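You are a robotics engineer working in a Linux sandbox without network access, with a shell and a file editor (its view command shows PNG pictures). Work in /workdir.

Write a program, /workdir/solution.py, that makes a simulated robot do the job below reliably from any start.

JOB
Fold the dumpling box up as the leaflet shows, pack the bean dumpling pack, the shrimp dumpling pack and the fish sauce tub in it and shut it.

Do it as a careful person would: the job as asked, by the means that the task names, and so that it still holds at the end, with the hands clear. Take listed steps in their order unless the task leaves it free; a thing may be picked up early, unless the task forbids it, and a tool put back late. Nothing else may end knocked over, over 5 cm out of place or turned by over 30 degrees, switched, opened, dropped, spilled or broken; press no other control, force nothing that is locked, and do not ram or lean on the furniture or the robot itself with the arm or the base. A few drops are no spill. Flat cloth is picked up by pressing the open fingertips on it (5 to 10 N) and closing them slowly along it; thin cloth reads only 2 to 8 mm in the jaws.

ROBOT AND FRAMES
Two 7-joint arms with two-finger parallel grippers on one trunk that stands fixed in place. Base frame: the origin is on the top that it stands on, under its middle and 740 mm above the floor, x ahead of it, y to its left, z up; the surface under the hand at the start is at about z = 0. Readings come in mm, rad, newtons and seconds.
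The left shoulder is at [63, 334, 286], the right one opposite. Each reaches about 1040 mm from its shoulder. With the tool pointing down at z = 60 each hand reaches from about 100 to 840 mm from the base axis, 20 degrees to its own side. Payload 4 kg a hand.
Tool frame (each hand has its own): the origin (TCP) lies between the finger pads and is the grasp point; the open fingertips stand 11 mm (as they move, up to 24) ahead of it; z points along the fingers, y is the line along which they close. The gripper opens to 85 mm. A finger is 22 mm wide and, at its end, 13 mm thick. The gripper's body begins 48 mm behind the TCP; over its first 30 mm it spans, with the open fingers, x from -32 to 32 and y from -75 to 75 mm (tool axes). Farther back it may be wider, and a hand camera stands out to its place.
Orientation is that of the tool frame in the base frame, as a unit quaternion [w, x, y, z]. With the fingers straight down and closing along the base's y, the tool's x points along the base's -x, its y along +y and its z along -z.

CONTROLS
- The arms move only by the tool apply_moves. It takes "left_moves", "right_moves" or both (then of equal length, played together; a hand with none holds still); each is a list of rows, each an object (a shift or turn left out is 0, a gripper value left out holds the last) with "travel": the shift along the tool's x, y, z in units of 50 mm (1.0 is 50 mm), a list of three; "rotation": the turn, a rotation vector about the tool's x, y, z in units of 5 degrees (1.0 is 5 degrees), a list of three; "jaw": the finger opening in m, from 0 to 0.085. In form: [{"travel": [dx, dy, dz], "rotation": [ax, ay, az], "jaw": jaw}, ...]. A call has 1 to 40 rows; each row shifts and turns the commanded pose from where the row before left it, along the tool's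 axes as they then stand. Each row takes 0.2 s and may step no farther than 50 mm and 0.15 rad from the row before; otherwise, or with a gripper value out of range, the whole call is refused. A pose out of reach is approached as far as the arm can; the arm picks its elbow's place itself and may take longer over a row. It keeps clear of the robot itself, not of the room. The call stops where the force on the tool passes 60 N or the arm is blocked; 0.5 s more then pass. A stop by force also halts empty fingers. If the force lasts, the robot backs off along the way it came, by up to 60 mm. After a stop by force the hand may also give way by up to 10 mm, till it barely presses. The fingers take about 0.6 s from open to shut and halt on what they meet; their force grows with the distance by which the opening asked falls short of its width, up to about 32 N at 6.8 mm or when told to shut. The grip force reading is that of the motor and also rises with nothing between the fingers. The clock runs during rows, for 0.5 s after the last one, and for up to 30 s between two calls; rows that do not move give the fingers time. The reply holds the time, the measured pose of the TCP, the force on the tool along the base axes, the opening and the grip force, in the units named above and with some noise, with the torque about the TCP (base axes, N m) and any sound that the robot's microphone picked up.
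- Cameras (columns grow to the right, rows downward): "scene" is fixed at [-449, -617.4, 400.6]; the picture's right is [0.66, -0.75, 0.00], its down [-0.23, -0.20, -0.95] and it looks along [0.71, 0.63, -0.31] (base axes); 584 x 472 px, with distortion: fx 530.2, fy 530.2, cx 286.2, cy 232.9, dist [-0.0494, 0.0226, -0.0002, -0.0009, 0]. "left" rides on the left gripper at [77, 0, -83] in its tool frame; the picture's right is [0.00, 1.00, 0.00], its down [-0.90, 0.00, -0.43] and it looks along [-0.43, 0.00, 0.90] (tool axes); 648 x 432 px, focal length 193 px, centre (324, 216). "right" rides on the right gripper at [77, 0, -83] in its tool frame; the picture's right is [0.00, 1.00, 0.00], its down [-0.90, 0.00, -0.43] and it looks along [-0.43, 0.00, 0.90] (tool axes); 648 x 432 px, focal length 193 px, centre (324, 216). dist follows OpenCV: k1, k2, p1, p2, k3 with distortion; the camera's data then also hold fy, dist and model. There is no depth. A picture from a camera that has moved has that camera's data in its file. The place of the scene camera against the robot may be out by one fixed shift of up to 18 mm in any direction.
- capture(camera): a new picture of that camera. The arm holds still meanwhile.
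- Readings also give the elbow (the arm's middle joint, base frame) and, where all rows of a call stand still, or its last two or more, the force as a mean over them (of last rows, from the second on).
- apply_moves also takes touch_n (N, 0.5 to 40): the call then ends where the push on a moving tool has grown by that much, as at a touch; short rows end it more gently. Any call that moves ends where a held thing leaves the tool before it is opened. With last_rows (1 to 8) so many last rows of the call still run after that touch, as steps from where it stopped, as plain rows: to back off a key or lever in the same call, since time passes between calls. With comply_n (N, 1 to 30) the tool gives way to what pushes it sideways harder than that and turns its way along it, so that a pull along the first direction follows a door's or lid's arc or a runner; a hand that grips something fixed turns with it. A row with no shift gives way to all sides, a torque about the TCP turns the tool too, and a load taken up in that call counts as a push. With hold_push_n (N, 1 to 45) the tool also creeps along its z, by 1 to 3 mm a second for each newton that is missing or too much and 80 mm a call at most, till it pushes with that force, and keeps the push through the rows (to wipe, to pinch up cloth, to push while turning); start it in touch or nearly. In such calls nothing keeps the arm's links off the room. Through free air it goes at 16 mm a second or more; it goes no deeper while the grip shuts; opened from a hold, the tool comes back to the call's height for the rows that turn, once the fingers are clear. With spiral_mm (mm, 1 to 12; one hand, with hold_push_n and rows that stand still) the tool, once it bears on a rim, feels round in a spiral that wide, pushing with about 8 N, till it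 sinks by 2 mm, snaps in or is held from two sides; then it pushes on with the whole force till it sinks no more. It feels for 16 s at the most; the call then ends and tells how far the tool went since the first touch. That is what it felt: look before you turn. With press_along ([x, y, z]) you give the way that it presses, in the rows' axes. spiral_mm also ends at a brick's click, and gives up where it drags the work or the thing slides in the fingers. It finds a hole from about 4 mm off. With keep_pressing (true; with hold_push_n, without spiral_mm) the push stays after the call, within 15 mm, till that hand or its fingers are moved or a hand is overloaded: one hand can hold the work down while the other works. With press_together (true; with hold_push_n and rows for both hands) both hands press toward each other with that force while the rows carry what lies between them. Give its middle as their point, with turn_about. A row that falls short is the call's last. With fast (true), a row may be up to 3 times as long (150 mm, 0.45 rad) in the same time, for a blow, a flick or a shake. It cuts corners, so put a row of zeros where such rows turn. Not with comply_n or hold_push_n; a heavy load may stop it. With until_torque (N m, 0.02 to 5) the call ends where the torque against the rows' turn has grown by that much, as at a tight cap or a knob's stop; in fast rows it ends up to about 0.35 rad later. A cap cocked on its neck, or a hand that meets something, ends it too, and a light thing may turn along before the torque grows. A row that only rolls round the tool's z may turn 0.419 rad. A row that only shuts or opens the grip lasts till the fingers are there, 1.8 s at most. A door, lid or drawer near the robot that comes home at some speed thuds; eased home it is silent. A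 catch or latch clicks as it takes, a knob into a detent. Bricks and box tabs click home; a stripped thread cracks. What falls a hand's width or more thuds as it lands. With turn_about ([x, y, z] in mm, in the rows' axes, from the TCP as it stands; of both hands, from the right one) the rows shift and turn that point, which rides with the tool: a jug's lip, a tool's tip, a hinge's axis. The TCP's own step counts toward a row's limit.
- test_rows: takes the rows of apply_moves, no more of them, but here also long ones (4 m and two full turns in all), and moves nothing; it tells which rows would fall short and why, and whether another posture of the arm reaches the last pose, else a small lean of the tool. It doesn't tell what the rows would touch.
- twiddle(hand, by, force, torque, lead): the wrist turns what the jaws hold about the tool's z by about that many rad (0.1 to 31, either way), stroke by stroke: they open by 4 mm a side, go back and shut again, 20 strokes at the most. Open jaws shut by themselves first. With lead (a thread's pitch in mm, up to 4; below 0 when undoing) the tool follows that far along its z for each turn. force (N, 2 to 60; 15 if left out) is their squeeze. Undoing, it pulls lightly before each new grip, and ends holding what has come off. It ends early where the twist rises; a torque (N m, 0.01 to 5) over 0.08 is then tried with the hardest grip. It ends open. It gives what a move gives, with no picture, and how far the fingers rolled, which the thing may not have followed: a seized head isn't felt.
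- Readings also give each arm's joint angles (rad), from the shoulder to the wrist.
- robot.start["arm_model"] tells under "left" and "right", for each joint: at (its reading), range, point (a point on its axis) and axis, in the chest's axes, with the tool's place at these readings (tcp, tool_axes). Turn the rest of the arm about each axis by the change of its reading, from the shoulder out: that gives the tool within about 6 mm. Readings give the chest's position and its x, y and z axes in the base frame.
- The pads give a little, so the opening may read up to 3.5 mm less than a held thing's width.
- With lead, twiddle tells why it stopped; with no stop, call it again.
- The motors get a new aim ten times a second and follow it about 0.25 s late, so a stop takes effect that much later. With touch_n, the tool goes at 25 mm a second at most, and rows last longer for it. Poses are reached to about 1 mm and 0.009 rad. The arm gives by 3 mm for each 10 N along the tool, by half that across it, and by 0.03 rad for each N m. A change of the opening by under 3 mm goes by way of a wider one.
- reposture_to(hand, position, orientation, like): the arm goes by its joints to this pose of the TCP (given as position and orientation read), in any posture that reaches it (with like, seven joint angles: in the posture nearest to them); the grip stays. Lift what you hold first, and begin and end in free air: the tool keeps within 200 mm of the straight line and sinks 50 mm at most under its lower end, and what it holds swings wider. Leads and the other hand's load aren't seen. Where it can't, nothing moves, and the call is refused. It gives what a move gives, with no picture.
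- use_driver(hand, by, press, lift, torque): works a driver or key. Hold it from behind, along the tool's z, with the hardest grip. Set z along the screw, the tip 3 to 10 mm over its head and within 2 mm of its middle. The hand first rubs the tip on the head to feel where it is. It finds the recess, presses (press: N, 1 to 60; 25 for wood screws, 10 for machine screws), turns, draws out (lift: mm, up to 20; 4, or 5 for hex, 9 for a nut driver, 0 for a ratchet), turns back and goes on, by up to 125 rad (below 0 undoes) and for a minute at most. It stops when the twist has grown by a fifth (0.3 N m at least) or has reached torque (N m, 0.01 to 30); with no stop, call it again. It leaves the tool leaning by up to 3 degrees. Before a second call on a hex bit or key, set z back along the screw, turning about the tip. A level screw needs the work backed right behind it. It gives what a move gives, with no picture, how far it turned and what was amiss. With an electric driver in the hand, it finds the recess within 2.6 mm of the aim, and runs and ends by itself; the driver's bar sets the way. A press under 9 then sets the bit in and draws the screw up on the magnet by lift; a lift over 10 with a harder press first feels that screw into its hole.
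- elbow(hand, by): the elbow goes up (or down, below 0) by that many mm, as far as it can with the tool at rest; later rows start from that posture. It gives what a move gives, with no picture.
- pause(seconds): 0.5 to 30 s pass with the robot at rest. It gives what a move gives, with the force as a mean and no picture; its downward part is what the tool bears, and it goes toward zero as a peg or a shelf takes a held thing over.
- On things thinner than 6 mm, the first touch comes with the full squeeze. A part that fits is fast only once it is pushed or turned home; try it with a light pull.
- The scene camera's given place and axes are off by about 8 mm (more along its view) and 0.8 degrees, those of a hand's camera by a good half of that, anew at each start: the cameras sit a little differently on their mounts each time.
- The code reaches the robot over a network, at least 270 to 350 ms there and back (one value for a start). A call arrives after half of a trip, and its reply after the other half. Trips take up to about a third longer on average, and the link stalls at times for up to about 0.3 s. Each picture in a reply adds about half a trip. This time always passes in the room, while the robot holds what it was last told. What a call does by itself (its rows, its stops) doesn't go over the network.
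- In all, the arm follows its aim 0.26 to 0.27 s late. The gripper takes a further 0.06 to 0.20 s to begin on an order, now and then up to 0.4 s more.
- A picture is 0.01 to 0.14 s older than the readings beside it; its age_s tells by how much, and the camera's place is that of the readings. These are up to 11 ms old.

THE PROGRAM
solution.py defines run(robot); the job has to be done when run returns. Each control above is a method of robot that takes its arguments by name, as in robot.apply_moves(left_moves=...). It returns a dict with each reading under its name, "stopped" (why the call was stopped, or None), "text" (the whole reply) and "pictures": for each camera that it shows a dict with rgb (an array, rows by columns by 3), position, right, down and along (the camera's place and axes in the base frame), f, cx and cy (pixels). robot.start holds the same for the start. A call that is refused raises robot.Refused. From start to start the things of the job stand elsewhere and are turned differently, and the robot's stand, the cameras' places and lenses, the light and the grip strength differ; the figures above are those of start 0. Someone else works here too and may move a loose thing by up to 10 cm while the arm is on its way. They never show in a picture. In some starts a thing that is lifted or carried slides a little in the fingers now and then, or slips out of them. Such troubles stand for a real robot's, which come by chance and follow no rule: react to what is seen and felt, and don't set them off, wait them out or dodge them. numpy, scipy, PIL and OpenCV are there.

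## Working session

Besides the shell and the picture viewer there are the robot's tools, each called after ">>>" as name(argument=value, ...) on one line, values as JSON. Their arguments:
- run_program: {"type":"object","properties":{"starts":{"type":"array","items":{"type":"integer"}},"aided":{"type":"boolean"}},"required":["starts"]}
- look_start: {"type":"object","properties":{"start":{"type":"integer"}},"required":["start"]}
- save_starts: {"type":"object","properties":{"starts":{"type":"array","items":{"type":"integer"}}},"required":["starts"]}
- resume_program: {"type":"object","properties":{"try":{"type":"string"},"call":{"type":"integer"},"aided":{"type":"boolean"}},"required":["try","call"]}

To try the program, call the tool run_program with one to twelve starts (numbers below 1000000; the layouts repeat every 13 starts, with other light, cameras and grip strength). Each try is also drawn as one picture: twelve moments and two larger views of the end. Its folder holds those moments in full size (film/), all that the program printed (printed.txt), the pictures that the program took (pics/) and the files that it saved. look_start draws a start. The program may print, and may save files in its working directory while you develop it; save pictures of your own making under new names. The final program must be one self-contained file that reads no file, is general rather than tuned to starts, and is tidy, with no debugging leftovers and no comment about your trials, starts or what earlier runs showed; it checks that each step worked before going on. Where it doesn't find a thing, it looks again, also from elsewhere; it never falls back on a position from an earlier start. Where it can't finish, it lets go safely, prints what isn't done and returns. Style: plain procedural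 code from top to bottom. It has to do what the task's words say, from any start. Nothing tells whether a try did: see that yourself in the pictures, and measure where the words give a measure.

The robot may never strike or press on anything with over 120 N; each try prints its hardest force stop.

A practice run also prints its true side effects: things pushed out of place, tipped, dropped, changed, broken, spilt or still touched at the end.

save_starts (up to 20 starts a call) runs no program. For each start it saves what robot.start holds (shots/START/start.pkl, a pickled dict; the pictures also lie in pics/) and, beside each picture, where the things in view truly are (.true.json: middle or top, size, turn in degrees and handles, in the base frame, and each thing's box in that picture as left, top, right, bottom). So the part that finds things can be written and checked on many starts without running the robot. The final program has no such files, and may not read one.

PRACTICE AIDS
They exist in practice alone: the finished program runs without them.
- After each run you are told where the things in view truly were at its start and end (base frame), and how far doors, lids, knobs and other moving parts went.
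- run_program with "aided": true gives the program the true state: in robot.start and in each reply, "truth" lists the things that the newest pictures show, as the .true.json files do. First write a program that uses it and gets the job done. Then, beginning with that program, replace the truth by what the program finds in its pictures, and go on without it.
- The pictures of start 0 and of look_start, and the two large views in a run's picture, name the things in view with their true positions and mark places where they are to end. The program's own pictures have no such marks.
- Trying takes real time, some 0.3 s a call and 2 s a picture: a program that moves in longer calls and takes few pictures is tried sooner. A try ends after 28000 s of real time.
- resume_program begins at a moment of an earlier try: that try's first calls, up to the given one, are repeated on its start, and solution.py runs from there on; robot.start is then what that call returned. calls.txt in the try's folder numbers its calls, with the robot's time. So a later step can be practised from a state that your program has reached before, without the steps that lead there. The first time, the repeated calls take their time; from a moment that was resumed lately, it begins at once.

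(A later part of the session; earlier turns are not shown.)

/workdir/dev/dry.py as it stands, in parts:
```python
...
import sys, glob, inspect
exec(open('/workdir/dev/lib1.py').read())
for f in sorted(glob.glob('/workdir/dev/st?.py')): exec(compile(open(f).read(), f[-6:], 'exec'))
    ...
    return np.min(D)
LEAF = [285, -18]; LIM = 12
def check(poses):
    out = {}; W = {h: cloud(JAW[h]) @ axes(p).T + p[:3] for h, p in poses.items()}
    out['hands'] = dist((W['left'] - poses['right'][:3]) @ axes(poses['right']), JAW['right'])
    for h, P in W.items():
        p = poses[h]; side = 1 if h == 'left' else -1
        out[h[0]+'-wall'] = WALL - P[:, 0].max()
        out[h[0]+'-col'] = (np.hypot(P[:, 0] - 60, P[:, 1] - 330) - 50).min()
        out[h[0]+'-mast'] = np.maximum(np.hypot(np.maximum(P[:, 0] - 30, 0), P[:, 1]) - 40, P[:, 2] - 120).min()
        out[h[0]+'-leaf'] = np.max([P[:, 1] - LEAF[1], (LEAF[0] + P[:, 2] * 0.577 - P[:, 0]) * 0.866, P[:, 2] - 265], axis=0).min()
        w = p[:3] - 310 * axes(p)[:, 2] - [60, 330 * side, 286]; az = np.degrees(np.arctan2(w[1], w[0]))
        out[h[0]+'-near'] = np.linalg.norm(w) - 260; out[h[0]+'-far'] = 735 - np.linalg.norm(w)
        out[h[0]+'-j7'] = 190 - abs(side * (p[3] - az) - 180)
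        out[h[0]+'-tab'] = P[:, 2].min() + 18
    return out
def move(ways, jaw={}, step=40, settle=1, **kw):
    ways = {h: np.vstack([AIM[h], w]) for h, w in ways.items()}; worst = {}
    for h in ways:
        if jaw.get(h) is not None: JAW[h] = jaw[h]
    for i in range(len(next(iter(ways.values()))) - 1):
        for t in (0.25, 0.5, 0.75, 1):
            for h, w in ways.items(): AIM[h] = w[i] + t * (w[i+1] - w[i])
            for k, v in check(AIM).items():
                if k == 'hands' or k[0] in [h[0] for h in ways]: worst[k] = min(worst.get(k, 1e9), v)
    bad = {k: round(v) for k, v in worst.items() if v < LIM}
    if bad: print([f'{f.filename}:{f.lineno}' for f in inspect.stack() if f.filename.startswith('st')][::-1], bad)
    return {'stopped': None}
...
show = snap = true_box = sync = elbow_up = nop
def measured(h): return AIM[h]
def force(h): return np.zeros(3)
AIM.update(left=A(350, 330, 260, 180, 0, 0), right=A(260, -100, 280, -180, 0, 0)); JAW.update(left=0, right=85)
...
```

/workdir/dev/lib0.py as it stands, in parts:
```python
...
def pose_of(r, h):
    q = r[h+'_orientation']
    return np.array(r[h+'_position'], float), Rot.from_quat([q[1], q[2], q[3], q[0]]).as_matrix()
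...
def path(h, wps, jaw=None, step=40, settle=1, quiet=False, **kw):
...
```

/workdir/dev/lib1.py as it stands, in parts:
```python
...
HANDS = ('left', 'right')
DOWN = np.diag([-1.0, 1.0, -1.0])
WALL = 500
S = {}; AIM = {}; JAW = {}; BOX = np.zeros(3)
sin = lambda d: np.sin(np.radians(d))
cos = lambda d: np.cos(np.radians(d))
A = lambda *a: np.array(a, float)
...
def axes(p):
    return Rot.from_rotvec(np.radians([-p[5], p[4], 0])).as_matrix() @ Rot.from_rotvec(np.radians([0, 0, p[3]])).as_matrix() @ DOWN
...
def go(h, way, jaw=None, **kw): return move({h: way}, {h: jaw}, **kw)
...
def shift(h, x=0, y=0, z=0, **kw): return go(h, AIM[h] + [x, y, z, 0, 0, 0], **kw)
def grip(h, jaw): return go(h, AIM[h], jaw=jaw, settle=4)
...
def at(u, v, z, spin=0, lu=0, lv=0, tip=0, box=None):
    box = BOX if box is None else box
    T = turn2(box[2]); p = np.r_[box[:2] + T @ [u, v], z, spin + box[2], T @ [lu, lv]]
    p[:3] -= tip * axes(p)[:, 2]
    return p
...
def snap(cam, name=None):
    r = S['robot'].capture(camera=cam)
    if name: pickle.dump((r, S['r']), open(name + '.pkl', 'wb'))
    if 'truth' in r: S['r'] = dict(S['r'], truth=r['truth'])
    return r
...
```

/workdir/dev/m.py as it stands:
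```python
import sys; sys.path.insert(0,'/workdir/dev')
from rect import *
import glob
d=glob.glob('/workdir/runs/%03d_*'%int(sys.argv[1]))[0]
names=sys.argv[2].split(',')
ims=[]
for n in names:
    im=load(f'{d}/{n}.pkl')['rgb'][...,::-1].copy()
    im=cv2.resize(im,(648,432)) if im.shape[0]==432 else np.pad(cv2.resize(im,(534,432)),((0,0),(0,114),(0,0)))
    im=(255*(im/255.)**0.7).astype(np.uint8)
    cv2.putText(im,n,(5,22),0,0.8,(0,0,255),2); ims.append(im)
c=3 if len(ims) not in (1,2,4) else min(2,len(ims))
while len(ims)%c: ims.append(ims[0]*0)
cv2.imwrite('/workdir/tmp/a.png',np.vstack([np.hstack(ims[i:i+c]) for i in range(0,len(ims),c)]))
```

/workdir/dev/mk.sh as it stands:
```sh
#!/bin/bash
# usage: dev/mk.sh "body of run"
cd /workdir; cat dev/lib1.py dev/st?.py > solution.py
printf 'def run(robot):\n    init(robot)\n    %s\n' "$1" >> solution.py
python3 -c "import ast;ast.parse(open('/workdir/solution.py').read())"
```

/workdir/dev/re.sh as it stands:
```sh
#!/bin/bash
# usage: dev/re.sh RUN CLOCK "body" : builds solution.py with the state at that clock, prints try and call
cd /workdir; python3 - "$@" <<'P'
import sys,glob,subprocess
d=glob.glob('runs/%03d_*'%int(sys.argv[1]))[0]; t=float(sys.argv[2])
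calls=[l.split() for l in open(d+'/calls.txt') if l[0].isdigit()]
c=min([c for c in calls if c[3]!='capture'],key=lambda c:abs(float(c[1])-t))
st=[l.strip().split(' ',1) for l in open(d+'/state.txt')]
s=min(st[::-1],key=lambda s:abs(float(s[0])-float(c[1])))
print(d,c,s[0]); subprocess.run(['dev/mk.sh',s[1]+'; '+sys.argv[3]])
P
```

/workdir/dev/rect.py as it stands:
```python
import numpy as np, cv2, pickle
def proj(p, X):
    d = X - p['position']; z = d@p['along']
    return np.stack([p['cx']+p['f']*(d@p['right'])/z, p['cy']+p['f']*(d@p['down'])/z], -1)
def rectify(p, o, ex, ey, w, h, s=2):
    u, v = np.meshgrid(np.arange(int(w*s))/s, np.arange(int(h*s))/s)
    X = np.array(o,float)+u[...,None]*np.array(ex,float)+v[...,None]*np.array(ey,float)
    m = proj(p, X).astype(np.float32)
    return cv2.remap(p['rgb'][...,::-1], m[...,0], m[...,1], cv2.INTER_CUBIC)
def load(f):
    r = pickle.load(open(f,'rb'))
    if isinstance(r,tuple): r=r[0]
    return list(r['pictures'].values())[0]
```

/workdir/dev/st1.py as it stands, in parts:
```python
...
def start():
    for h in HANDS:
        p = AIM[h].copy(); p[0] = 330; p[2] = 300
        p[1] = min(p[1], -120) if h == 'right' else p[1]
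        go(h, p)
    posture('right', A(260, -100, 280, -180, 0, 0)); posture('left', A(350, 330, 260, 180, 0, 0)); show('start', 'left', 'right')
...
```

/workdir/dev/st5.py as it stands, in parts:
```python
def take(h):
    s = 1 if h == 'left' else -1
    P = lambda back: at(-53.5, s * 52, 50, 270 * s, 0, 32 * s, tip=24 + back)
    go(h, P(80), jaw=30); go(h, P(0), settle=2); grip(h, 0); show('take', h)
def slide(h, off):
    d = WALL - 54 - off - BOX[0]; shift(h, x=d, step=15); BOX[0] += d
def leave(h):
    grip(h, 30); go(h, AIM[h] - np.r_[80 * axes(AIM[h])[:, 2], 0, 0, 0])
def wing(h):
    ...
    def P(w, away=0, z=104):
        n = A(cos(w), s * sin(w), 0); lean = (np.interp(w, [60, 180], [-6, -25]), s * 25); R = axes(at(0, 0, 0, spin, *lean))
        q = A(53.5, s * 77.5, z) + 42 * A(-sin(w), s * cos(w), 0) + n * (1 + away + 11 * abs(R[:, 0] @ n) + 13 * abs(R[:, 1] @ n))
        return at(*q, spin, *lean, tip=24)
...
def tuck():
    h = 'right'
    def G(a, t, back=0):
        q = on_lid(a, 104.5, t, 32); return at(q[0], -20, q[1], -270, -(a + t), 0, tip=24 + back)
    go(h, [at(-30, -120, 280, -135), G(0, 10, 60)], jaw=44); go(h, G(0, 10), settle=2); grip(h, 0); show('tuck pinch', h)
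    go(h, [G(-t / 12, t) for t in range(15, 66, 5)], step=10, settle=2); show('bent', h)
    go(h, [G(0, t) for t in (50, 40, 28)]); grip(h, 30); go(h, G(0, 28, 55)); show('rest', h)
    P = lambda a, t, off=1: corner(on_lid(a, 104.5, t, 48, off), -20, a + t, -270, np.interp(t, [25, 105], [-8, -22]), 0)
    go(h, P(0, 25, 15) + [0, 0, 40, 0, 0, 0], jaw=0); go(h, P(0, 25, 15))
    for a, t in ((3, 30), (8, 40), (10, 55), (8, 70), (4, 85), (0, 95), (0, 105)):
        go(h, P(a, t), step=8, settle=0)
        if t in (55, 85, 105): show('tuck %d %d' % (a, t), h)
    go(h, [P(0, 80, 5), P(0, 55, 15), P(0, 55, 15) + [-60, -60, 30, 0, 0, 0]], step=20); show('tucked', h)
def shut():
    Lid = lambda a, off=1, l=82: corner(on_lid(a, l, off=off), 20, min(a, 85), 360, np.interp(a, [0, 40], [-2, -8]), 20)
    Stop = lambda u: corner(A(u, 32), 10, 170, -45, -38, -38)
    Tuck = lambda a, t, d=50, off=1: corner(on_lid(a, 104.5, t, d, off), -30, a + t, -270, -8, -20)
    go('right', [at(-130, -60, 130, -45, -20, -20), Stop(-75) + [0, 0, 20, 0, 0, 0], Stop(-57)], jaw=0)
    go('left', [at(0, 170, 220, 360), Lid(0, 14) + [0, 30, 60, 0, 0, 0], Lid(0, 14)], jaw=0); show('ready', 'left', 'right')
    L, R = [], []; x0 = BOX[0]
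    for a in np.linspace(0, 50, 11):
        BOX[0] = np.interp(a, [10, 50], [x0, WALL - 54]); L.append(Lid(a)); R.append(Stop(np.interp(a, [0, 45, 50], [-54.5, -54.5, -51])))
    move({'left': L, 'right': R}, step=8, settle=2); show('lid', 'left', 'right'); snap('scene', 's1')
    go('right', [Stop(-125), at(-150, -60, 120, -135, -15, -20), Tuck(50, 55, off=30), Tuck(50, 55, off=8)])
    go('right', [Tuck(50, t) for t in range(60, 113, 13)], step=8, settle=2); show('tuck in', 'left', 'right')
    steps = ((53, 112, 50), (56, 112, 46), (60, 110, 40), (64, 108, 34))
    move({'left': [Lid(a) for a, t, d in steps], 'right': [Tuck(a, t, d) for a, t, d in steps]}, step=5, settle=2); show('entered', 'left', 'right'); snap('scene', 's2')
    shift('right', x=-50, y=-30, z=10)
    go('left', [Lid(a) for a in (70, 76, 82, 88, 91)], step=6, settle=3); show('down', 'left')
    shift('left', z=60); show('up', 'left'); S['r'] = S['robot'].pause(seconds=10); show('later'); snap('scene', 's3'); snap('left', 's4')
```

```bash
cd /workdir; python3 - <<'P'
s=open('dev/st5.py').read()
s=s.replace("P = lambda back: at(-53.5, s * 52, 50, 270 * s, 0, 32 * s, tip=24 + back)","P = lambda back: at(-53.5, s * 52, 45, 270 * s, 0, 32 if s > 0 else -10, tip=24 + back)")
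s=s.replace("""def slide(h, off):
    d = WALL - 54 - off - BOX[0]; shift(h, x=d, step=15); BOX[0] += d""","""def slide(h, off, y):
    d = A(WALL - 54 - off, y) - BOX[:2]; shift(h, *d, step=15); BOX[:2] += d""")
s=s.replace("[-6, -25]), s * 25)","[-6, -25]), 25 if s > 0 else -17)")
s=s.replace("np.interp(a, [0, 40], [-2, -8]), 20)","-10, 20)")
s+='''def finish():
    go('right', [A(300, -200, 330, -180, 0, 0), A(330, 150, 250, -270, 0, 0)])
    take('right'); slide('right', 70, 345); wing('left'); go('left', at(-50, 170, 180, 270, 0, 25)); take('left'); leave('right')
    wing('right'); go('right', at(-60, -150, 230, -90)); slide('left', 70, 220); tuck(); slide('left', 60, 310); leave('left'); shut()
'''
s=s.replace("go(h, [at(-30, -120, 280, -135), G(0, 10, 60)], jaw=44)","go(h, [at(-40, -40, 290, -270), G(0, 10, 60)], jaw=44)")
s=s.replace("P(0, 55, 15) + [-60, -60, 30, 0, 0, 0]]","P(0, 55, 15) + [-90, -20, 30, 0, 0, 0]]")
open('dev/st5.py','w').write(s)
P
python3 dev/dry.py "BOX[:]=446,345,0; LEAF[:]=285,67; S['robot']=type('R',(),{'pause':lambda s,seconds:0})(); AIM.update(left=A(400,480,200,360,0,0), right=A(300,-560,330,-180,0,0)); finish()"; cat -n dev/st5.py | sed -n '28,34p;40,46p'
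```

```text
['st5.py:59', 'st5.py:34'] {'r-wall': 12}
['st5.py:59', 'st5.py:34'] {'r-wall': 12}
    28	    def G(a, t, back=0):
    29	        q = on_lid(a, 104.5, t, 32); return at(q[0], -20, q[1], -270, -(a + t), 0, tip=24 + back)
    30	    go(h, [at(-40, -40, 290, -270), G(0, 10, 60)], jaw=44); go(h, G(0, 10), settle=2); grip(h, 0); show('tuck pinch', h)
    31	    go(h, [G(-t / 12, t) for t in range(15, 66, 5)], step=10, settle=2); show('bent', h)
    32	    go(h, [G(0, t) for t in (50, 40, 28)]); grip(h, 30); go(h, G(0, 28, 55)); show('rest', h)
    33	    P = lambda a, t, off=1: corner(on_lid(a, 104.5, t, 48, off), -20, a + t, -270, np.interp(t, [25, 105], [-8, -22]), 0)
    34	    go(h, P(0, 25, 15) + [0, 0, 40, 0, 0, 0], jaw=0); go(h, P(0, 25, 15))
    40	    Lid = lambda a, off=1, l=82: corner(on_lid(a, l, off=off), 20, min(a, 85), 360, -10, 20)
    41	    Stop = lambda u: corner(A(u, 32), 10, 170, -45, -38, -38)
    42	    Tuck = lambda a, t, d=50, off=1: corner(on_lid(a, 104.5, t, d, off), -30, a + t, -270, -8, -20)
    43	    go('right', [at(-130, -60, 130, -45, -20, -20), Stop(-75) + [0, 0, 20, 0, 0, 0], Stop(-57)], jaw=0)
    44	    go('left', [at(0, 170, 220, 360), Lid(0, 14) + [0, 30, 60, 0, 0, 0], Lid(0, 14)], jaw=0); show('ready', 'left', 'right')
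    45	    L, R = [], []; x0 = BOX[0]
    46	    for a in np.linspace(0, 50, 11):
```

```bash
cd /workdir; dev/re.sh 35 393.5 "go('left', at(-20, 150, 200, 360)); shift('right', x=-3.5); show('a'); grip('right', 30); show('b'); shift('right', z=70); show('c'); park(); pack('bean dumpling pack', 3); pack('shrimp dumpling pack', 21); pack('fish sauce tub', 39); go('left', at(-40, 150, 200, 360)); snap('left'); true_box(); finish()"; tail -1 solution.py | cut -c1-200
```

```text
runs/035_start0 ['186', '392.8', 's', 'apply_moves'] 392.8
    AIM.update(left=A(441.59, 428.0, 120.81, 360.0, -18.0, 0.0), right=A(394.5, 289.0, 52.0, -270.0, -1.5, -8.0)); JAW.update({'left': 30.0, 'right': 0.0}); BOX[:] = [446.0, 346.0, 0.0]; go('left', at
```

>>> resume_program(try="runs/035_start0", call=186, aided=true)

```text
start 0: the program ran to its end; ended at 602 s after 68 calls; force stops 0; side effects: order box front is still touched; order box left roll is still touched; picture: runs/036_start0/film.png
truly, at the start (base frame, mm): dumpling box middle [168.0, 161.0, 1.0], turned -90.0 degrees; bean dumpling pack middle [183.0, -280.0, 9.0], turned 75.0 degrees; dumpling box inside top [172.0, 161.0, 2.0], turned -90.0 degrees; shrimp dumpling pack middle [122.0, -185.0, 9.0], turned 179.0 degrees; fish sauce tub middle [15.0, -201.0, 9.0], turned -102.0 degrees; dumpling box right lid wing middle [342.0, 58.0, 1.0], turned to 0.0 degrees (shut 90.0, open 0.0); leaflet middle [394.0, -228.0, 133.0], turned -89.0 degrees; dumpling box right back ear middle [254.0, 54.0, 1.0], turned to 0.0 degrees (shut 90.0, open 0.0); dumpling box lid middle [341.0, 161.0, 1.0], turned to -0.0 degrees (shut 90.0, open 0.0); dumpling box tuck flap middle [425.0, 162.0, 1.0],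 turned to -0.0 degrees (shut 90.0, open 0.0); dumpling box back wall middle [255.0, 161.0, 1.0], turned to -0.0 degrees (shut 90.0, open 0.0); dumpling box right outer wall middle [168.0, 41.0, 1.0], turned to -0.0 degrees (shut 90.0, open 0.0); dumpling box right wall top middle [168.0, 4.0, 1.0], turned to 0.0 degrees (shut 90.0, open 0.0); dumpling box right inner wall middle [168.0, -31.0, 1.0], turned to 0.0 degrees (shut 90.0, open 0.0); dumpling box left lid wing middle [342.0, 264.0, 1.0], turned to 0.0 degrees (shut 90.0, open 0.0); dumpling box left back ear middle [253.0, 268.0, 1.0], turned to 0.0 degrees (shut 90.0, open 0.0)
truly, at the end (base frame, mm): dumpling box middle [374.0, 222.0, 1.0], turned -90.0 degrees; bean dumpling pack middle [389.0, 232.0, 11.0], turned 174.0 degrees; dumpling box inside top [378.0, 222.0, 2.0], turned -90.0 degrees; shrimp dumpling pack middle [387.0, 230.0, 28.0], turned -6.0 degrees; fish sauce tub middle [386.0, 227.0, 46.0], turned -33.0 degrees; dumpling box left wall top middle [374.0, 306.0, 70.0], turned to 78.8 degrees (shut 90.0, open 0.0); dumpling box left inner wall middle [374.0, 303.0, 37.0], turned to 100.5 degrees (shut 90.0, open 0.0); dumpling box tuck flap middle [457.0, 222.0, 202.0], turned to 0.3 degrees (shut 90.0, open 0.0); dumpling box left outer wall middle [374.0, 308.0, 35.0], turned to 89.7 degrees (shut 90.0, open 0.0); dumpling box front wall middle [321.0, 222.0, 35.0], turned to 90.3 degrees (shut 90.0, open 0.0); dumpling box left back ear middle [409.0, 305.0, 36.0], turned to 89.9 degrees (shut 90.0, open 0.0); dumpling box lid middle [445.0, 222.0, 120.0], turned to -1.5 degrees (shut 90.0, open 0.0); dumpling box right lid wing middle [419.0, 143.0, 125.0], turned to 87.5 degrees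 (shut 90.0, open 0.0); dumpling box left lid wing middle [423.0, 312.0, 124.0], turned to 59.6 degrees (shut 90.0, open 0.0); dumpling box back wall middle [432.0, 222.0, 35.0], turned to 82.7 degrees (shut 90.0, open 0.0); dumpling box right wall top middle [374.0, 138.0, 69.0], turned to 80.0 degrees (shut 90.0, open 0.0)
truly, parts that move: dumpling box right lid wing turns from 90 (shut) to 0 (open) degrees: 0 at the start, -1.1 to 164.9 on the way, 87.5 at the end; dumpling box right back ear turns from 90 (shut) to 0 (open) degrees: 0 at the start, 0 to 95.6 on the way, 89.9 at the end; dumpling box lid turns from 90 (shut) to 0 (open) degrees: -0 at the start, -14.9 to 5.7 on the way, -1.5 at the end; dumpling box tuck flap turns from 90 (shut) to 0 (open) degrees: -0 at the start, -0 to 1.2 on the way, 0.3 at the end; dumpling box back wall turns from 90 (shut) to 0 (open) degrees: -0 at the start, -0 to 90.1 on the way, 82.7 at the end; dumpling box right outer wall turns from 90 (shut) to 0 (open) degrees: -0 at the start, -1.5 to 90.4 on the way, 89.7 at the end; dumpling box right wall top turns from 90 (shut) to 0 (open) degrees: 0 at the start, 0 to 87.1 on the way, 80 at the end; dumpling box right inner wall turns from 90 (shut) to 0 (open) degrees: 0 at the start, 0 to 107.2 on the way, 99.3 at the end
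35247746 8 [  14.2 -198.2   25.5  -75.    -2.1    7.7]
grasp t500  ([435.0, 346.0, 1.0], 0.0, 0) | l [-430.  -543.8   25.5] e[1.8 0.4 0. ] F[-0.1 -0.   0. ] g43.7 q[-1.   1.7  1.9] 
down t518 bw=83 fw=88 lbe=90 lfe=90 liw=94 llw=1 low=90 l=6 rbe=90 rfe=90 riw=95 row=90 rwt=84 ([435.0, 346.0, 1.0], 0.0, 0) | l [ 0.3 -0.1 62.5] e[0. 0. 0.] F[-0.4 -0.1  0.3] g43.7 q[ 0.3  2.2 -2.4] ['stopped in row 6 (left hand): the force on the tool changed by as much']
{'name': 'fish sauce tub', 'centre': [449.0, 345.0, 46.0], 'size': [44.0, 44.0, 18.0], 'yaw': -38.0, 'tilt': 0, 'foot_top_z': [37.0, 55.0]}
take t536 bw=83 fw=90 lfe=90 llw=1 l=6 rbe=90 rfe=90 riw=95 row=90 rwt=84 ([435.0, 346.0, 1.0], 0.0, 0) | r [-53.5 -54.9  68.8] e[0.  1.3 0.2] F[ 0.1 -0.1 -0.2] g2.2 q[ 0.3  0.9 -2.4] 
half t544 fw=90 lbe=90 liw=95 llw=100 low=90 lwt=85 rbe=90 rfe=90 riw=95 row=90 rwt=84 ([377.0, 345.0, 1.0], 0.0, 0) | l [  7.4 100.1 124.6] e[ 0.2 -0.7 -0.7] F[0.1 0.6 0.6] g0.1 q[ 0.4  2.1 -1.7] 
flat t548 fw=88 lbe=90 liw=99 llw=112 low=90 lwt=81 l=-15 rfe=90 riw=98 row=90 rwt=81 ([383.0, 345.0, 2.0], -1.0, 1) | l [ 31.1  43.3 122.9] e[-3.4 -2.  -0.7] F[-5.9 -0.8 -1.3] g0.1 q[ 0.3  2.4 -1.3] 
wing t551 bw=82 fw=90 lfe=90 llw=60 lwt=80 rbe=90 rfe=90 riw=99 row=90 rwt=80 ([378.0, 345.0, 1.0], 0.0, 0) | l [  7.5 139.9 182.4] e[ 0.3 -0.9  1.1] F[ 0.2  0.  -1. ] g0.1 q[ 0.5  1.9 -1.8] 
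take t560 fw=90 lbe=90 lfe=90 liw=100 low=90 lwt=79 rbe=90 rfe=90 riw=99 row=90 rwt=80 ([376.0, 346.0, 1.0], 0.0, 0) | l [-53.3  64.5  66.5] e[ 0.2 -0.2  1.1] F[1.2 1.3 5.7] g2.0 q[ 0.1  2.2 -0.3] 
half t576 fw=91 lbe=90 lfe=90 liw=100 low=90 lwt=79 rbe=90 riw=99 rlw=90 row=90 rwt=80 ([375.0, 345.0, 1.0], 0.0, 0) | r [  9.3 -95.9 125.7] e[ 2.2  2.3 -0.8] F[-0.3 -0.8  0.3] g0.0 q[-0.6  1.4  1.6] 
flat t580 fw=90 lbe=90 lfe=90 liw=100 low=90 lwt=79 l=-4 rbe=90 rlw=165 rwt=80 ([375.0, 345.0, 1.0], 0.0, 0) | r [ 35.9 -40.  125.3] e[1.2 2.3 0.6] F[-0.6  0.1 -0.2] g0.0 q[-0.3  1.2  1.4] 
wing t583 bw=83 fw=90 lbe=90 lfe=90 liw=100 llw=60 low=90 lwt=79 rlw=88 rwt=80 ([375.0, 344.0, 1.0], 0.0, 0) | r [   8.3 -136.7  181.3] e[ 1.2  1.5 -1.2] F[-0.6 -0.6 -0.3] g0.0 q[-0.6  1.4  1.7] 
tuck pinch t599 bw=83 fw=90 lbe=90 lfe=90 liw=100 llw=60 low=90 lwt=79 l=-2 rlw=88 ([374.0, 222.0, 1.0], 0.0, 0) | r [ 46.4 -18.9 228.4] e[2.6 1.1 0.8] F[ 0.1  0.  -0. ] g0.0 q[ 0.4  0.9 -2.5] 
SHORT {'right': array([ 391.1,  200. ,  200.4, -270. ,  -59.6,    0. ])} ['right hand out of reach, approached as far as the arm can: row 9 (row ']
```

```bash
cd /workdir; python3 dev/m.py 36 b,s,f,short; head -14 runs/036_start0/printed.txt | cut -c1-330; grep -n "out of reach" -r runs/036_start0/*.txt | cut -c1-400; python3 -c "
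import pickle
r=pickle.load(open('/workdir/runs/036_start0/short.pkl','rb'))[1]; print(r['text'][:1500])"
```

```text
a t397 bw=90 fw=89 lfe=90 liw=94 llw=1 rbe=90 rfe=90 riw=95 row=90 rwt=84 ([446.0, 345.0, 1.0], 0.0, 0) 
b t399 bw=83 fw=89 lfe=90 liw=94 llw=1 l=3 rbe=90 rfe=90 riw=95 row=90 rwt=84 ([435.0, 345.0, 3.0], 0.0, 2) 
c t400 bw=83 fw=88 llw=1 lwt=85 l=3 rbe=90 rfe=90 riw=95 row=90 rwt=84 tf=1 ([436.0, 345.0, 3.0], 0.0, 2) 
bean dumpling pack (183.0, -280.0, 75.0, 70, 54) 29.966758466090056 14 [ 184.2 -275.5   24.5  255.     3.6   13.5]
grasp t425  ([436.0, 345.0, 3.0], 0.0, 2) | l [-264.2 -621.2   26.3] e[-2.4  0.3  1.8] F[ 0.2 -0.1  0.1] g53.5 q[ 0.   1.5 -2.4] 
down t443 bw=83 fw=88 lbe=90 lfe=90 liw=94 low=90 l=6 rbe=90 rfe=90 riw=95 row=90 rwt=84 ([435.0, 346.0, 1.0], 0.0, 0) | l [-2.9  3.9 28.9] e[0. 0. 0.] F[-0.8  1.3  1. ] g53.5 q[-0.   2.3 -2.3] ['stopped in row 6 (left hand): the force on the tool changed by as much']
{'name': 'bean dumpling pack', 'centre': [447.0, 349.0, 11.0], 'size': [70.0, 54.0, 18.0], 'yaw': 170.0, 'tilt': 0, 'foot_top_z': [2.0, 20.0]}
shrimp dumpling pack (122.0, -185.0, 179.0, 70, 54) 36.49622776312029 8 [ 124.7 -185.    23.8  179.     8.    -0.1]
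grasp t463  ([435.0, 346.0, 1.0], 0.0, 0) | l [-322.5 -529.6   25.4] e[-1.2  1.4  1.6] F[-0.1  0.1  0.2] g53.7 q[-0.2  1.6 -1.4] 
down t478 bw=83 fw=88 lbe=90 lfe=90 liw=94 llw=1 low=90 l=6 rbe=90 rfe=90 riw=95 row=90 rwt=84 ([435.0, 346.0, 1.0], 0.0, 0) | l [-0.4  1.3 44.7] e[0. 0. 0.] F[ 0.6 -0.2  0.5] g53.7 q[ 0.2  2.2 -2.4] ['stopped in row 6 (left hand): the force on the tool changed by as much']
{'name': 'shrimp dumpling pack', 'centre': [447.0, 347.0, 28.0], 'size': [70.0, 54.0, 18.0], 'yaw': -10.0, 'tilt': 0, 'foot_top_z': [20.0, 37.0]}
fish sauce tub (15.0, -201.0, -102.0, 44, 44) 35.979758435247746 8 [  14.2 -198.2   25.5  -75.    -2.1    7.7]
grasp t500  ([435.0, 346.0, 1.0], 0.0, 0) | l [-430.  -543.8   25.5] e[1.8 0.4 0. ] F[-0.1 -0.   0. ] g43.7 q[-1.   1.7  1.9] 
down t518 bw=83 fw=88 lbe=90 lfe=90 liw=94 llw=1 low=90 l=6 rbe=90 rfe=90 riw=95 row=90 rwt=84 ([435.0, 346.0, 1.0], 0.0, 0) | l [ 0.3 -0.1 62.5] e[0. 0. 0.] F[-0.4 -0.1  0.3] g43.7 q[ 0.3  2.2 -2.4] ['stopped in row 6 (left hand): the force on the tool changed by as much']
runs/036_start0/printed.txt:25:SHORT {'right': array([ 391.1,  200. ,  200.4, -270. ,  -59.6,    0. ])} ['right hand out of reach, approached as far as the arm can: row 9 (row ']
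clock: 601.8
left_position: [321.1, 285.8, 66.4]
left_orientation: [0.193, 0.679, 0.68, -0.197]
left_wrist_force: [-0.9, 2.0, 5.0]
left_wrist_torque: [-0.05, 0.04, 0.02]
left_finger_gap: 2.0
left_grasp_force: 25.8
left_joint angles: [-0.487, 0.583, -0.073, 2.374, -0.866, 0.625, -0.332]
left_elbow: [259.4, 443.9, 636.8]
right_position: [398.4, 200.0, 211.7]
right_orientation: [0.279, -0.648, 0.651, -0.28]
right_wrist_force: [-0.2, 0.8, 0.3]
right_wrist_torque: [-0.03, 0.0, 0.0]
right_finger_gap: 0.0
right_grasp_force: 26.3
right_joint angles: [1.841, 0.878, 0.916, 1.449, 0.152, 0.763, -2.923]
right_elbow: [-19.4, -12.5, 550.1]
right hand out of reach, approached as far as the arm can: row 9 (row 9: the arm would meet the robot's body; short by 4.0 mm and 0.07 rad)
right joints allow a turn about the tool's z of: [0.0, -6.283]
chest position: [-0.1, -0.2, 285.6]
chest axes: [[1.0, 0.0, 0.0001], [0.0, 1.0, 0.0001], [-0.0001, -0.0001, 1.0]]
```

View /workdir/tmp/a.png

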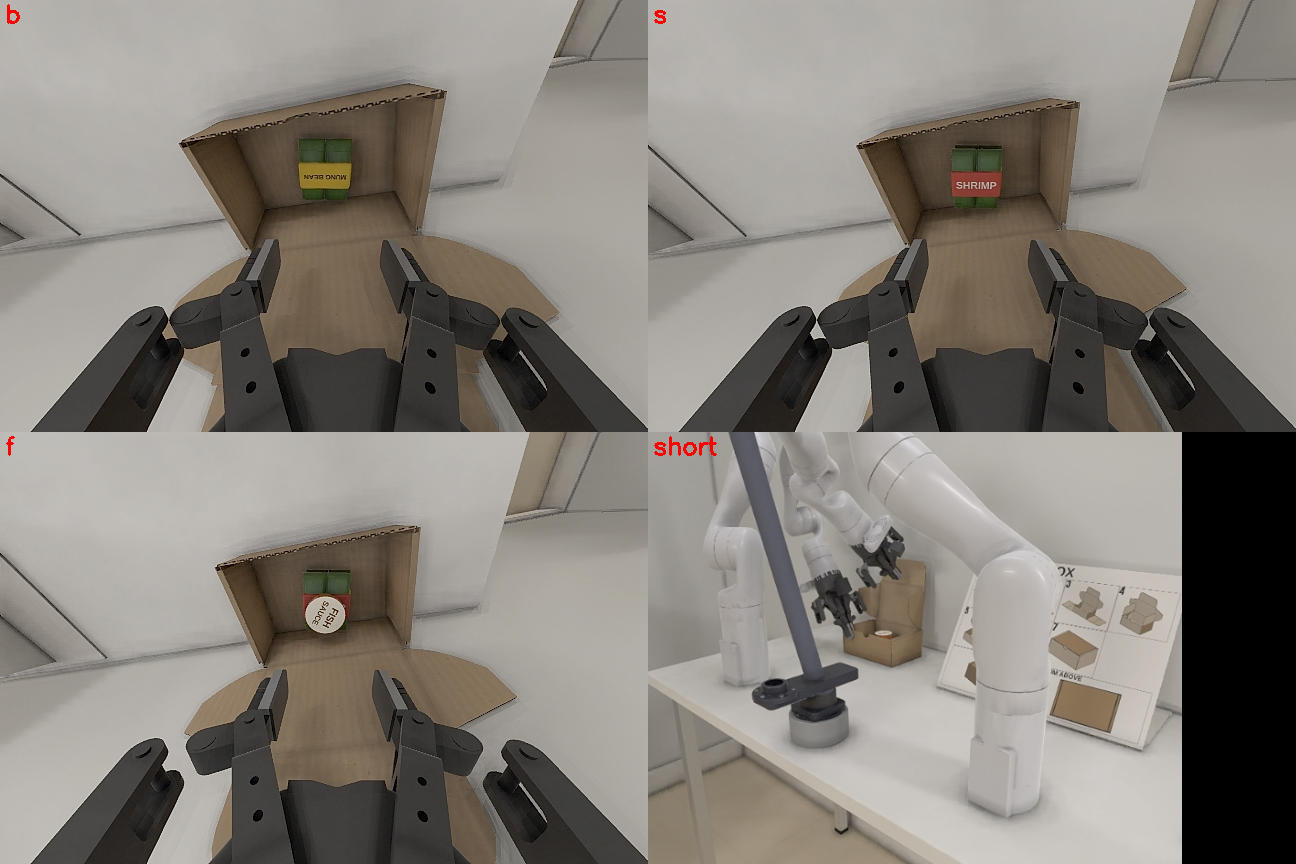

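```bash
cd /workdir; cat dev/kin.py; python3 - <<'P'
import pickle, numpy as np
st=pickle.load(open('/workdir/shots/0/start.pkl','rb'))
m=st['arm_model']['right']
print(type(m), m if not isinstance(m,dict) else {k:(v if k!='joints' else [(j['range']) for j in v]) for k,v in m.items()})
P
```

```text
import numpy as np, pickle
from scipy.spatial.transform import Rotation as Rot
_st=pickle.load(open('/workdir/shots/0/start.pkl','rb'))
MODEL=_st['arm_model']; CH=np.array([0,0,285.7])
def fk(h,q):
    m=MODEL[h]; R=np.eye(3); t=np.zeros(3); pts=[]; axs=[]
    for i in range(7):
        a=np.array(m['axis'][i]); a/=np.linalg.norm(a); p=np.array(m['point'][i])
        pts.append(R@p+t+CH); axs.append(R@a)
        Ri=Rot.from_rotvec(a*(q[i]-m['at'][i])).as_matrix()
        t=R@(p-Ri@p)+t; R=R@Ri
    return R@np.array(m['tcp'])+t+CH, R@np.array(m['tool_axes']).T, np.array(pts), np.array(axs)
def ik(h,p,R,q0=None,up=True):
    q=np.array(q0 if q0 is not None else {'left':[0.6,0.3,0,1.7,0,1.1,2.2],'right':[1.0,-0.3,0,1.7,0,1.1,0.6]}[h],float)
    if q0 is None and h=='right': q=np.array([1.2,0.4,0,2.0,0,0.7,2.0])
    for it in range(200):
        pp,RR,pts,axs=fk(h,q)
        e=np.r_[(p-pp)/300,Rot.from_matrix(R@RR.T).as_rotvec()]
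        J=np.vstack([np.cross(axs,pp-pts).T/300,axs.T])
        if up: J=np.vstack([J,[0,0,.3,0,0,0,0]]); e=np.r_[e,-.3*q[2]]
        d=J.T@np.linalg.solve(J@J.T+1e-4*np.eye(len(e)),e)
        q+=d*min(1,0.3/np.abs(d).max()+1e-9)
        if np.abs(e).max()<1e-5: break
    return q,np.abs(e).max(),pts
<class 'dict'> {'at': [1.94849, -0.5688, 1.16553, 1.81479, 0.51819, 1.57307, 2.29458], 'range': [[-3.05433, 3.05433], [-2.19911, 2.19911], [-3.05433, 3.05433], [0.03491, 2.53073], [-3.05433, 3.05433], [-2.04204, 2.04204], [-3.05433, 3.05433]], 'point': [[60.0, -330.0, -128.3], [65.0, -328.0, 0.0], [112.7, -431.0, 177.3], [150.4, -532.7, 357.7], [284.2, -372.8, 361.4], [354.2, -293.3, 361.6], [354.1, -293.2, 194.2]], 'axis': [[0.0, 0.0, 1.0], [-0.9295, -0.3688, 0.0], [-0.1987, 0.5007, -0.8425], [-0.652, 0.5743, 0.495], [-0.662, -0.7495, -0.0025], [-0.7495, 0.662, -0.0002], [-0.0003, 0.0, 1.0]], 'slides': [False, False, False, False, False, False, False], 'tcp': [354.1, -293.2, 52.1], 'tool_axes': [[-1.0, -0.0003, -0.0003], [-0.0003, 1.0, 0.0], [0.0003, 0.0, -1.0]]}
```

```bash
cd /workdir; python3 - <<'P'
s=open('dev/lib1.py').read()
a=s.index('def measured(h):'); b=s.index('def force(h)')
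s=s[:a]+'''def pose_of(position, R, near):
    up = -R[:, 2]; s = np.hypot(up[0], up[1])
    lean = up[:2] / max(s, 1e-9) * np.degrees(np.arctan2(s, up[2]))
    M = Rot.from_rotvec(np.radians([lean[1], -lean[0], 0])).as_matrix() @ R @ DOWN
    spin = np.degrees(np.arctan2(M[1, 0], M[0, 0]))
    return np.r_[position, near + (spin - near + 180) % 360 - 180, lean]
def measured(h):
    q = S['r'][h + '_orientation']; R = Rot.from_quat([*q[1:], q[0]]).as_matrix(); q = np.degrees(S['r'][h + '_joint angles'])
    near = AIM[h][3] if h in AIM else (180 - q[6] - q[0] + q[2] if h == 'left' else q[6] + q[0] - q[2] - 180)
    return pose_of(S['r'][h + '_position'], R, near)
'''+s[b:]
open('dev/lib1.py','w').write(s)
s=open('dev/dry.py').read()
s=s.replace("LEAF = [285, -18]; LIM = 12","""LEAF = [285, -18]; LIM = 12
sys.path.insert(0, '/workdir/dev'); import kin
def joints(h, p):
    side = 1 if h == 'left' else -1
    w = p[:3] - 310 * axes(p)[:, 2] - [60, 330 * side, 286]; az = np.degrees(np.arctan2(w[1], w[0]))
    return kin.ik(h, p[:3], axes(p), [-side * np.radians(az), 0.4, 0, 1.8, 0, 0.9, np.pi - side * np.radians(p[3] - az)])
def links(pts, p): return np.vstack([np.linspace(pts[1], pts[3], 12), np.linspace(pts[3], pts[5], 12), np.linspace(pts[5], p[:3] - 150 * axes(p)[:, 2], 6)])""")
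s=s.replace("    for h, P in W.items():\n","    K = {h: joints(h, p) for h, p in poses.items()}; Lk = {h: links(K[h][2], p) for h, p in poses.items()}\n    out['hands'] = min(out['hands'], np.linalg.norm(Lk['left'][:, None] - Lk['right'], axis=2).min() - 95)\n    for h, P in W.items():\n")
s=s.replace("out[h[0]+'-j7'] = 190 - abs(side * (p[3] - az) - 180)","out[h[0]+'-j7'] = 182 - abs(np.degrees(K[h][0][6])); out[h[0]+'-j6'] = 122 - abs(np.degrees(K[h][0][5]))")
s=s.replace("if k == 'hands' or","if k == 'hands' or").replace("(0.25, 0.5, 0.75, 1)","(0.33, 0.67, 1)")
open('dev/dry.py','w').write(s)
P
cat > dev/st5.py <<'E'

def take(h):
    s = 1 if h == 'left' else -1
    P = lambda back: at(-53.5, s * 52, 45, 270 * s, 0, 32 if s > 0 else -10, tip=24 + back)
    go(h, P(80), jaw=40); go(h, P(0), settle=2); grip(h, 0); show('take', h)
def slide(off, *hs):
    d = WALL - 54 - off - BOX[0]; move({h: AIM[h] + [d, 0, 0, 0, 0, 0] for h in hs}, step=15); BOX[0] += d
def leave(h):
    grip(h, 30); go(h, AIM[h] - np.r_[80 * axes(AIM[h])[:, 2], 0, 0, 0])
def wing(h):
    s = 1 if h == 'left' else -1; spin = 360 if s > 0 else 0; other = HANDS[s > 0]
    def P(w, away=0, z=108):
        n = A(cos(w), s * sin(w), 0); lean = (np.interp(w, [60, 180], [-12, -25]), 25 if s > 0 else -17); R = axes(at(0, 0, 0, spin, *lean))
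        q = A(np.interp(w, [0, 40], [68, 53.5]), s * 77.5, z) + 36 * A(-sin(w), s * cos(w), 0) + n * (1 + away + 11 * abs(R[:, 0] @ n) + 13 * abs(R[:, 1] @ n))
        return at(*q, spin, *lean, tip=24)
    slide(75, other)
    go(h, [at(-40, s * 190, 200, spin), P(0, 12, 170) + [0, s * 60, 0, 0, 0, 0], P(0, 12) + [0, s * 40, 0, 0, 0, 0]], jaw=0)
    go(h, [P(0, 10)] + [P(w) for w in range(10, 91, 10)], step=10); show('half', h)
    slide(0, h, other); shift(other, x=3)
    go(h, [P(w) for w in range(100, 171, 10)] + [P(180, 0)], step=10, settle=3); show('flat', h, other)
    go(h, [P(w, 4) for w in (160, 140, 120, 100)] + [P(90, 30), P(90, 40, 160)], step=20); shift(other, x=-3); show('wing', h)
def on_lid(a, l, t=0, d=0, off=0, u=53.5):
    return A(u, 68) + l * A(-sin(a), cos(a)) + d * A(-sin(a + t), cos(a + t)) + off * A(cos(a + t), sin(a + t))
def corner(q, v, face, spin, lu, lv):
    p = at(q[0], v, q[1], spin, lu, lv, tip=24); R = axes(p); n = A(cos(face), 0, sin(face))
    p[:3] += (11 * np.sign(R[:, 0] @ n) * R[:, 0] + 13 * np.sign(R[:, 1] @ n) * R[:, 1]) * [1, 0, 1]
    return p
def tuck():
    h = 'right'
    def G(t, back=0, lean=None):
        q = on_lid(-7, 104.5, t, 34, u=62); R = Rot.from_rotvec([0, np.radians(7 - t if lean is None else lean), 0]).as_matrix() @ axes(A(0, 0, 0, -270, 0, -28))
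        return pose_of(at(q[0], -15, q[1])[:3] - (24 + back) * R[:, 2], R, -270)
    slide(75, 'left')
    go(h, [at(-20, -150, 260, -135, 0, -15), G(15, 60, -20)], jaw=60); go(h, G(15, 0, -20), settle=2); go(h, G(22), jaw=0, settle=4); show('tuck pinch', h)
    go(h, [G(t) for t in range(25, 66, 5)], step=10, settle=2); show('bent', h)
    go(h, [G(t) for t in (50, 40, 28)]); grip(h, 30); go(h, G(28, 55)); show('rest', h)
    P = lambda u, f, off=1: corner(on_lid(0, 104, f, 48, off, u), -20, f, -270, np.interp(f, [20, 98], [-12, -22]), -25)
    go(h, P(74, 20, 12) + [0, 0, 40, 0, 0, 0], jaw=0); go(h, P(74, 20, 12))
    for u, f in ((70, 25), (62, 35), (50, 55), (50, 70), (58, 85), (70, 98)):
        go(h, P(u, f), step=8, settle=0)
        if f in (55, 85, 98): show('tuck %d %d' % (u, f), h)
    go(h, [P(74, 75, 5), P(74, 50, 15), P(74, 50, 15) + [-90, -40, 30, 0, 0, 0]], step=20); show('tucked', h)
def shut():
    Lid = lambda a, off=1, l=82: corner(on_lid(a, l, off=off), 20, min(a, 85), 360, -12, 20)
    Stop = lambda u: corner(A(u, 32), 10, 170, -45, -38, -38)
    Tuck = lambda a, t, d=50, off=1: corner(on_lid(a, 104.5, t, d, off), -30, a + t, -270, -8, -20)
    leave('left')
    go('right', [at(-130, -60, 130, -45, -20, -20), Stop(-75) + [0, 0, 20, 0, 0, 0], Stop(-57)], jaw=0)
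    go('left', [at(0, 170, 220, 360), Lid(0, 30) + [0, 30, 60, 0, 0, 0], Lid(0, 30)], jaw=0); show('ready', 'left', 'right')
    L, R = [], []; x0 = BOX[0]
    for a in np.linspace(0, 50, 11):
        BOX[0] = np.interp(a, [10, 50], [x0, WALL - 54]); L.append(Lid(a)); R.append(Stop(np.interp(a, [0, 45, 50], [-54.5, -54.5, -51])))
    move({'left': L, 'right': R}, step=8, settle=2); show('lid', 'left', 'right'); snap('scene', 's1')
    go('right', [Stop(-125), at(-150, -60, 120, -135, -15, -20), Tuck(50, 55, off=30), Tuck(50, 55, off=8)]); show('aside')
    go('right', [Tuck(50, t) for t in range(60, 113, 13)], step=8, settle=2); show('tuck in', 'left', 'right')
    steps = ((53, 112, 50), (56, 112, 46), (60, 110, 40), (64, 108, 34))
    move({'left': [Lid(a) for a, t, d in steps], 'right': [Tuck(a, t, d) for a, t, d in steps]}, step=5, settle=2); show('entered', 'left', 'right'); snap('scene', 's2')
    shift('right', x=-50, y=-30, z=10)
    go('left', [Lid(a) for a in (70, 76, 82, 88, 91)], step=6, settle=3); show('down', 'left')
    shift('left', z=60); show('up', 'left'); S['r'] = S['robot'].pause(seconds=10); show('later'); snap('scene', 's3'); snap('left', 's4')
def finish():
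    go('right', [A(300, -200, 330, -180, 0, 0), A(330, 150, 250, -270, 0, 0)])
    take('right'); wing('left'); slide(0, 'right'); go('left', at(-50, 170, 180, 270, 0, 25)); take('left'); leave('right')
    wing('right'); go('right', at(-60, -150, 230, -90)); tuck(); shut()
E
python3 dev/dry.py "BOX[:]=435,345,0; LEAF[:]=285,67; S['robot']=type('R',(),{'pause':lambda s,seconds:0})(); AIM.update(left=A(400,480,200,360,0,0), right=A(300,-560,330,-180,0,0)); finish()"; grep -n "" runs/036_start0/calls.txt | tail -45 | head -14; tail -42 runs/036_start0/state.txt | cut -c1-130 | head -1
```

```text
['st5.py:63', 'st5.py:20'] {'l-wall': 2}
['st5.py:63', 'st5.py:21'] {'l-wall': 7}
['st5.py:64', 'st5.py:17'] {'r-leaf': 9}
['st5.py:64', 'st5.py:20'] {'r-wall': 2}
['st5.py:64', 'st5.py:21'] {'r-wall': 7}
['st5.py:64', 'st5.py:34'] {'r-wall': 10}
['st5.py:64', 'st5.py:35'] {'r-j7': -56}
['st5.py:64', 'st5.py:36'] {'r-j7': -50}
['st5.py:64', 'st5.py:38'] {'r-wall': 0}
['st5.py:64', 'st5.py:38'] {'r-wall': 0}
['st5.py:64', 'st5.py:40'] {'r-wall': 6}
['st5.py:64', 'st5.py:48'] {'r-col': 12}
210:210 475.3 s apply_moves
211:211 477.5 s apply_moves
212:212 479.5 s apply_moves
213:213 481.2 s apply_moves
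214:214 481.5 s capture
215:215 489.5 s apply_moves
216:216 489.9 s capture
217:217 495.4 s apply_moves
218:218 497.6 s apply_moves
219:219 500.1 s apply_moves
220:220 509.0 s apply_moves
221:221 510.6 s apply_moves
222:222 515.5 s apply_moves
223:223 517.7 s apply_moves
535.8 AIM.update(left=A(406.0, 496.0, 200.0, 360.0, 0.0, 0.0), right=A(381.5, 289.83, 68.64, -270.0, 0.0, -10.0)); JAW.update({'le
```

```bash
cd /workdir; python3 - <<'P'
s=open('dev/st5.py').read()
s=s.replace("axes(A(0, 0, 0, -270, 0, -28))","axes(A(0, 0, 0, -90, 0, -28))").replace("R[:, 2], R, -270)","R[:, 2], R, -90)").replace("at(-20, -150, 260, -135, 0, -15)","at(-20, -150, 260, -90, 0, -15)")
s=s.replace("-20, f, -270, np.interp(f, [20, 98], [-12, -22]), -25)","-20, f, 0, np.interp(f, [20, 98], [-12, -22]), -25)")
s=s.replace("go(h, P(74, 20, 12) + [0, 0, 40, 0, 0, 0], jaw=0)","go(h, P(74, 20, 12) + [-10, -10, 45, 0, 0, 0], jaw=0)")
s=s.replace("slide(75, 'left')\n    go(h, [at(-20","slide(85, 'left')\n    go(h, [at(-20").replace("    leave('left')\n","    slide(75, 'left'); leave('left')\n")
open('dev/st5.py','w').write(s)
P
python3 dev/dry.py "BOX[:]=435,345,0; LEAF[:]=285,67; S['robot']=type('R',(),{'pause':lambda s,seconds:0})(); AIM.update(left=A(400,480,200,360,0,0), right=A(300,-560,330,-180,0,0)); finish()"; sed -n 222,232p runs/036_start0/calls.txt; dev/re.sh 36 526 "snap('left'); true_box(); finish()"; tail -1 solution.py
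```

```text
['st5.py:63', 'st5.py:20'] {'l-wall': 2}
['st5.py:63', 'st5.py:21'] {'l-wall': 7}
['st5.py:64', 'st5.py:17'] {'r-leaf': 9}
['st5.py:64', 'st5.py:20'] {'r-wall': 2}
['st5.py:64', 'st5.py:21'] {'r-wall': 7}
['st5.py:64', 'st5.py:48'] {'r-col': 12}
222 515.5 s apply_moves
223 517.7 s apply_moves
224 519.7 s apply_moves
225 521.4 s apply_moves
226 521.7 s capture
227 523.7 s apply_moves
228 524.1 s capture
229 529.6 s apply_moves
230 531.7 s apply_moves
231 533.5 s apply_moves
232 535.8 s apply_moves
runs/036_start0 ['227', '523.7', 's', 'apply_moves'] 523.7
    AIM.update(left=A(406.0, 496.0, 200.0, 360.0, 0.0, 0.0), right=A(300.0, -560.0, 330.0, -180.0, 0.0, 0.0)); JAW.update({'left': 56.0, 'right': 30.0}); BOX[:] = [435.0, 346.0, 0.0]; snap('left'); true_box(); finish()
```

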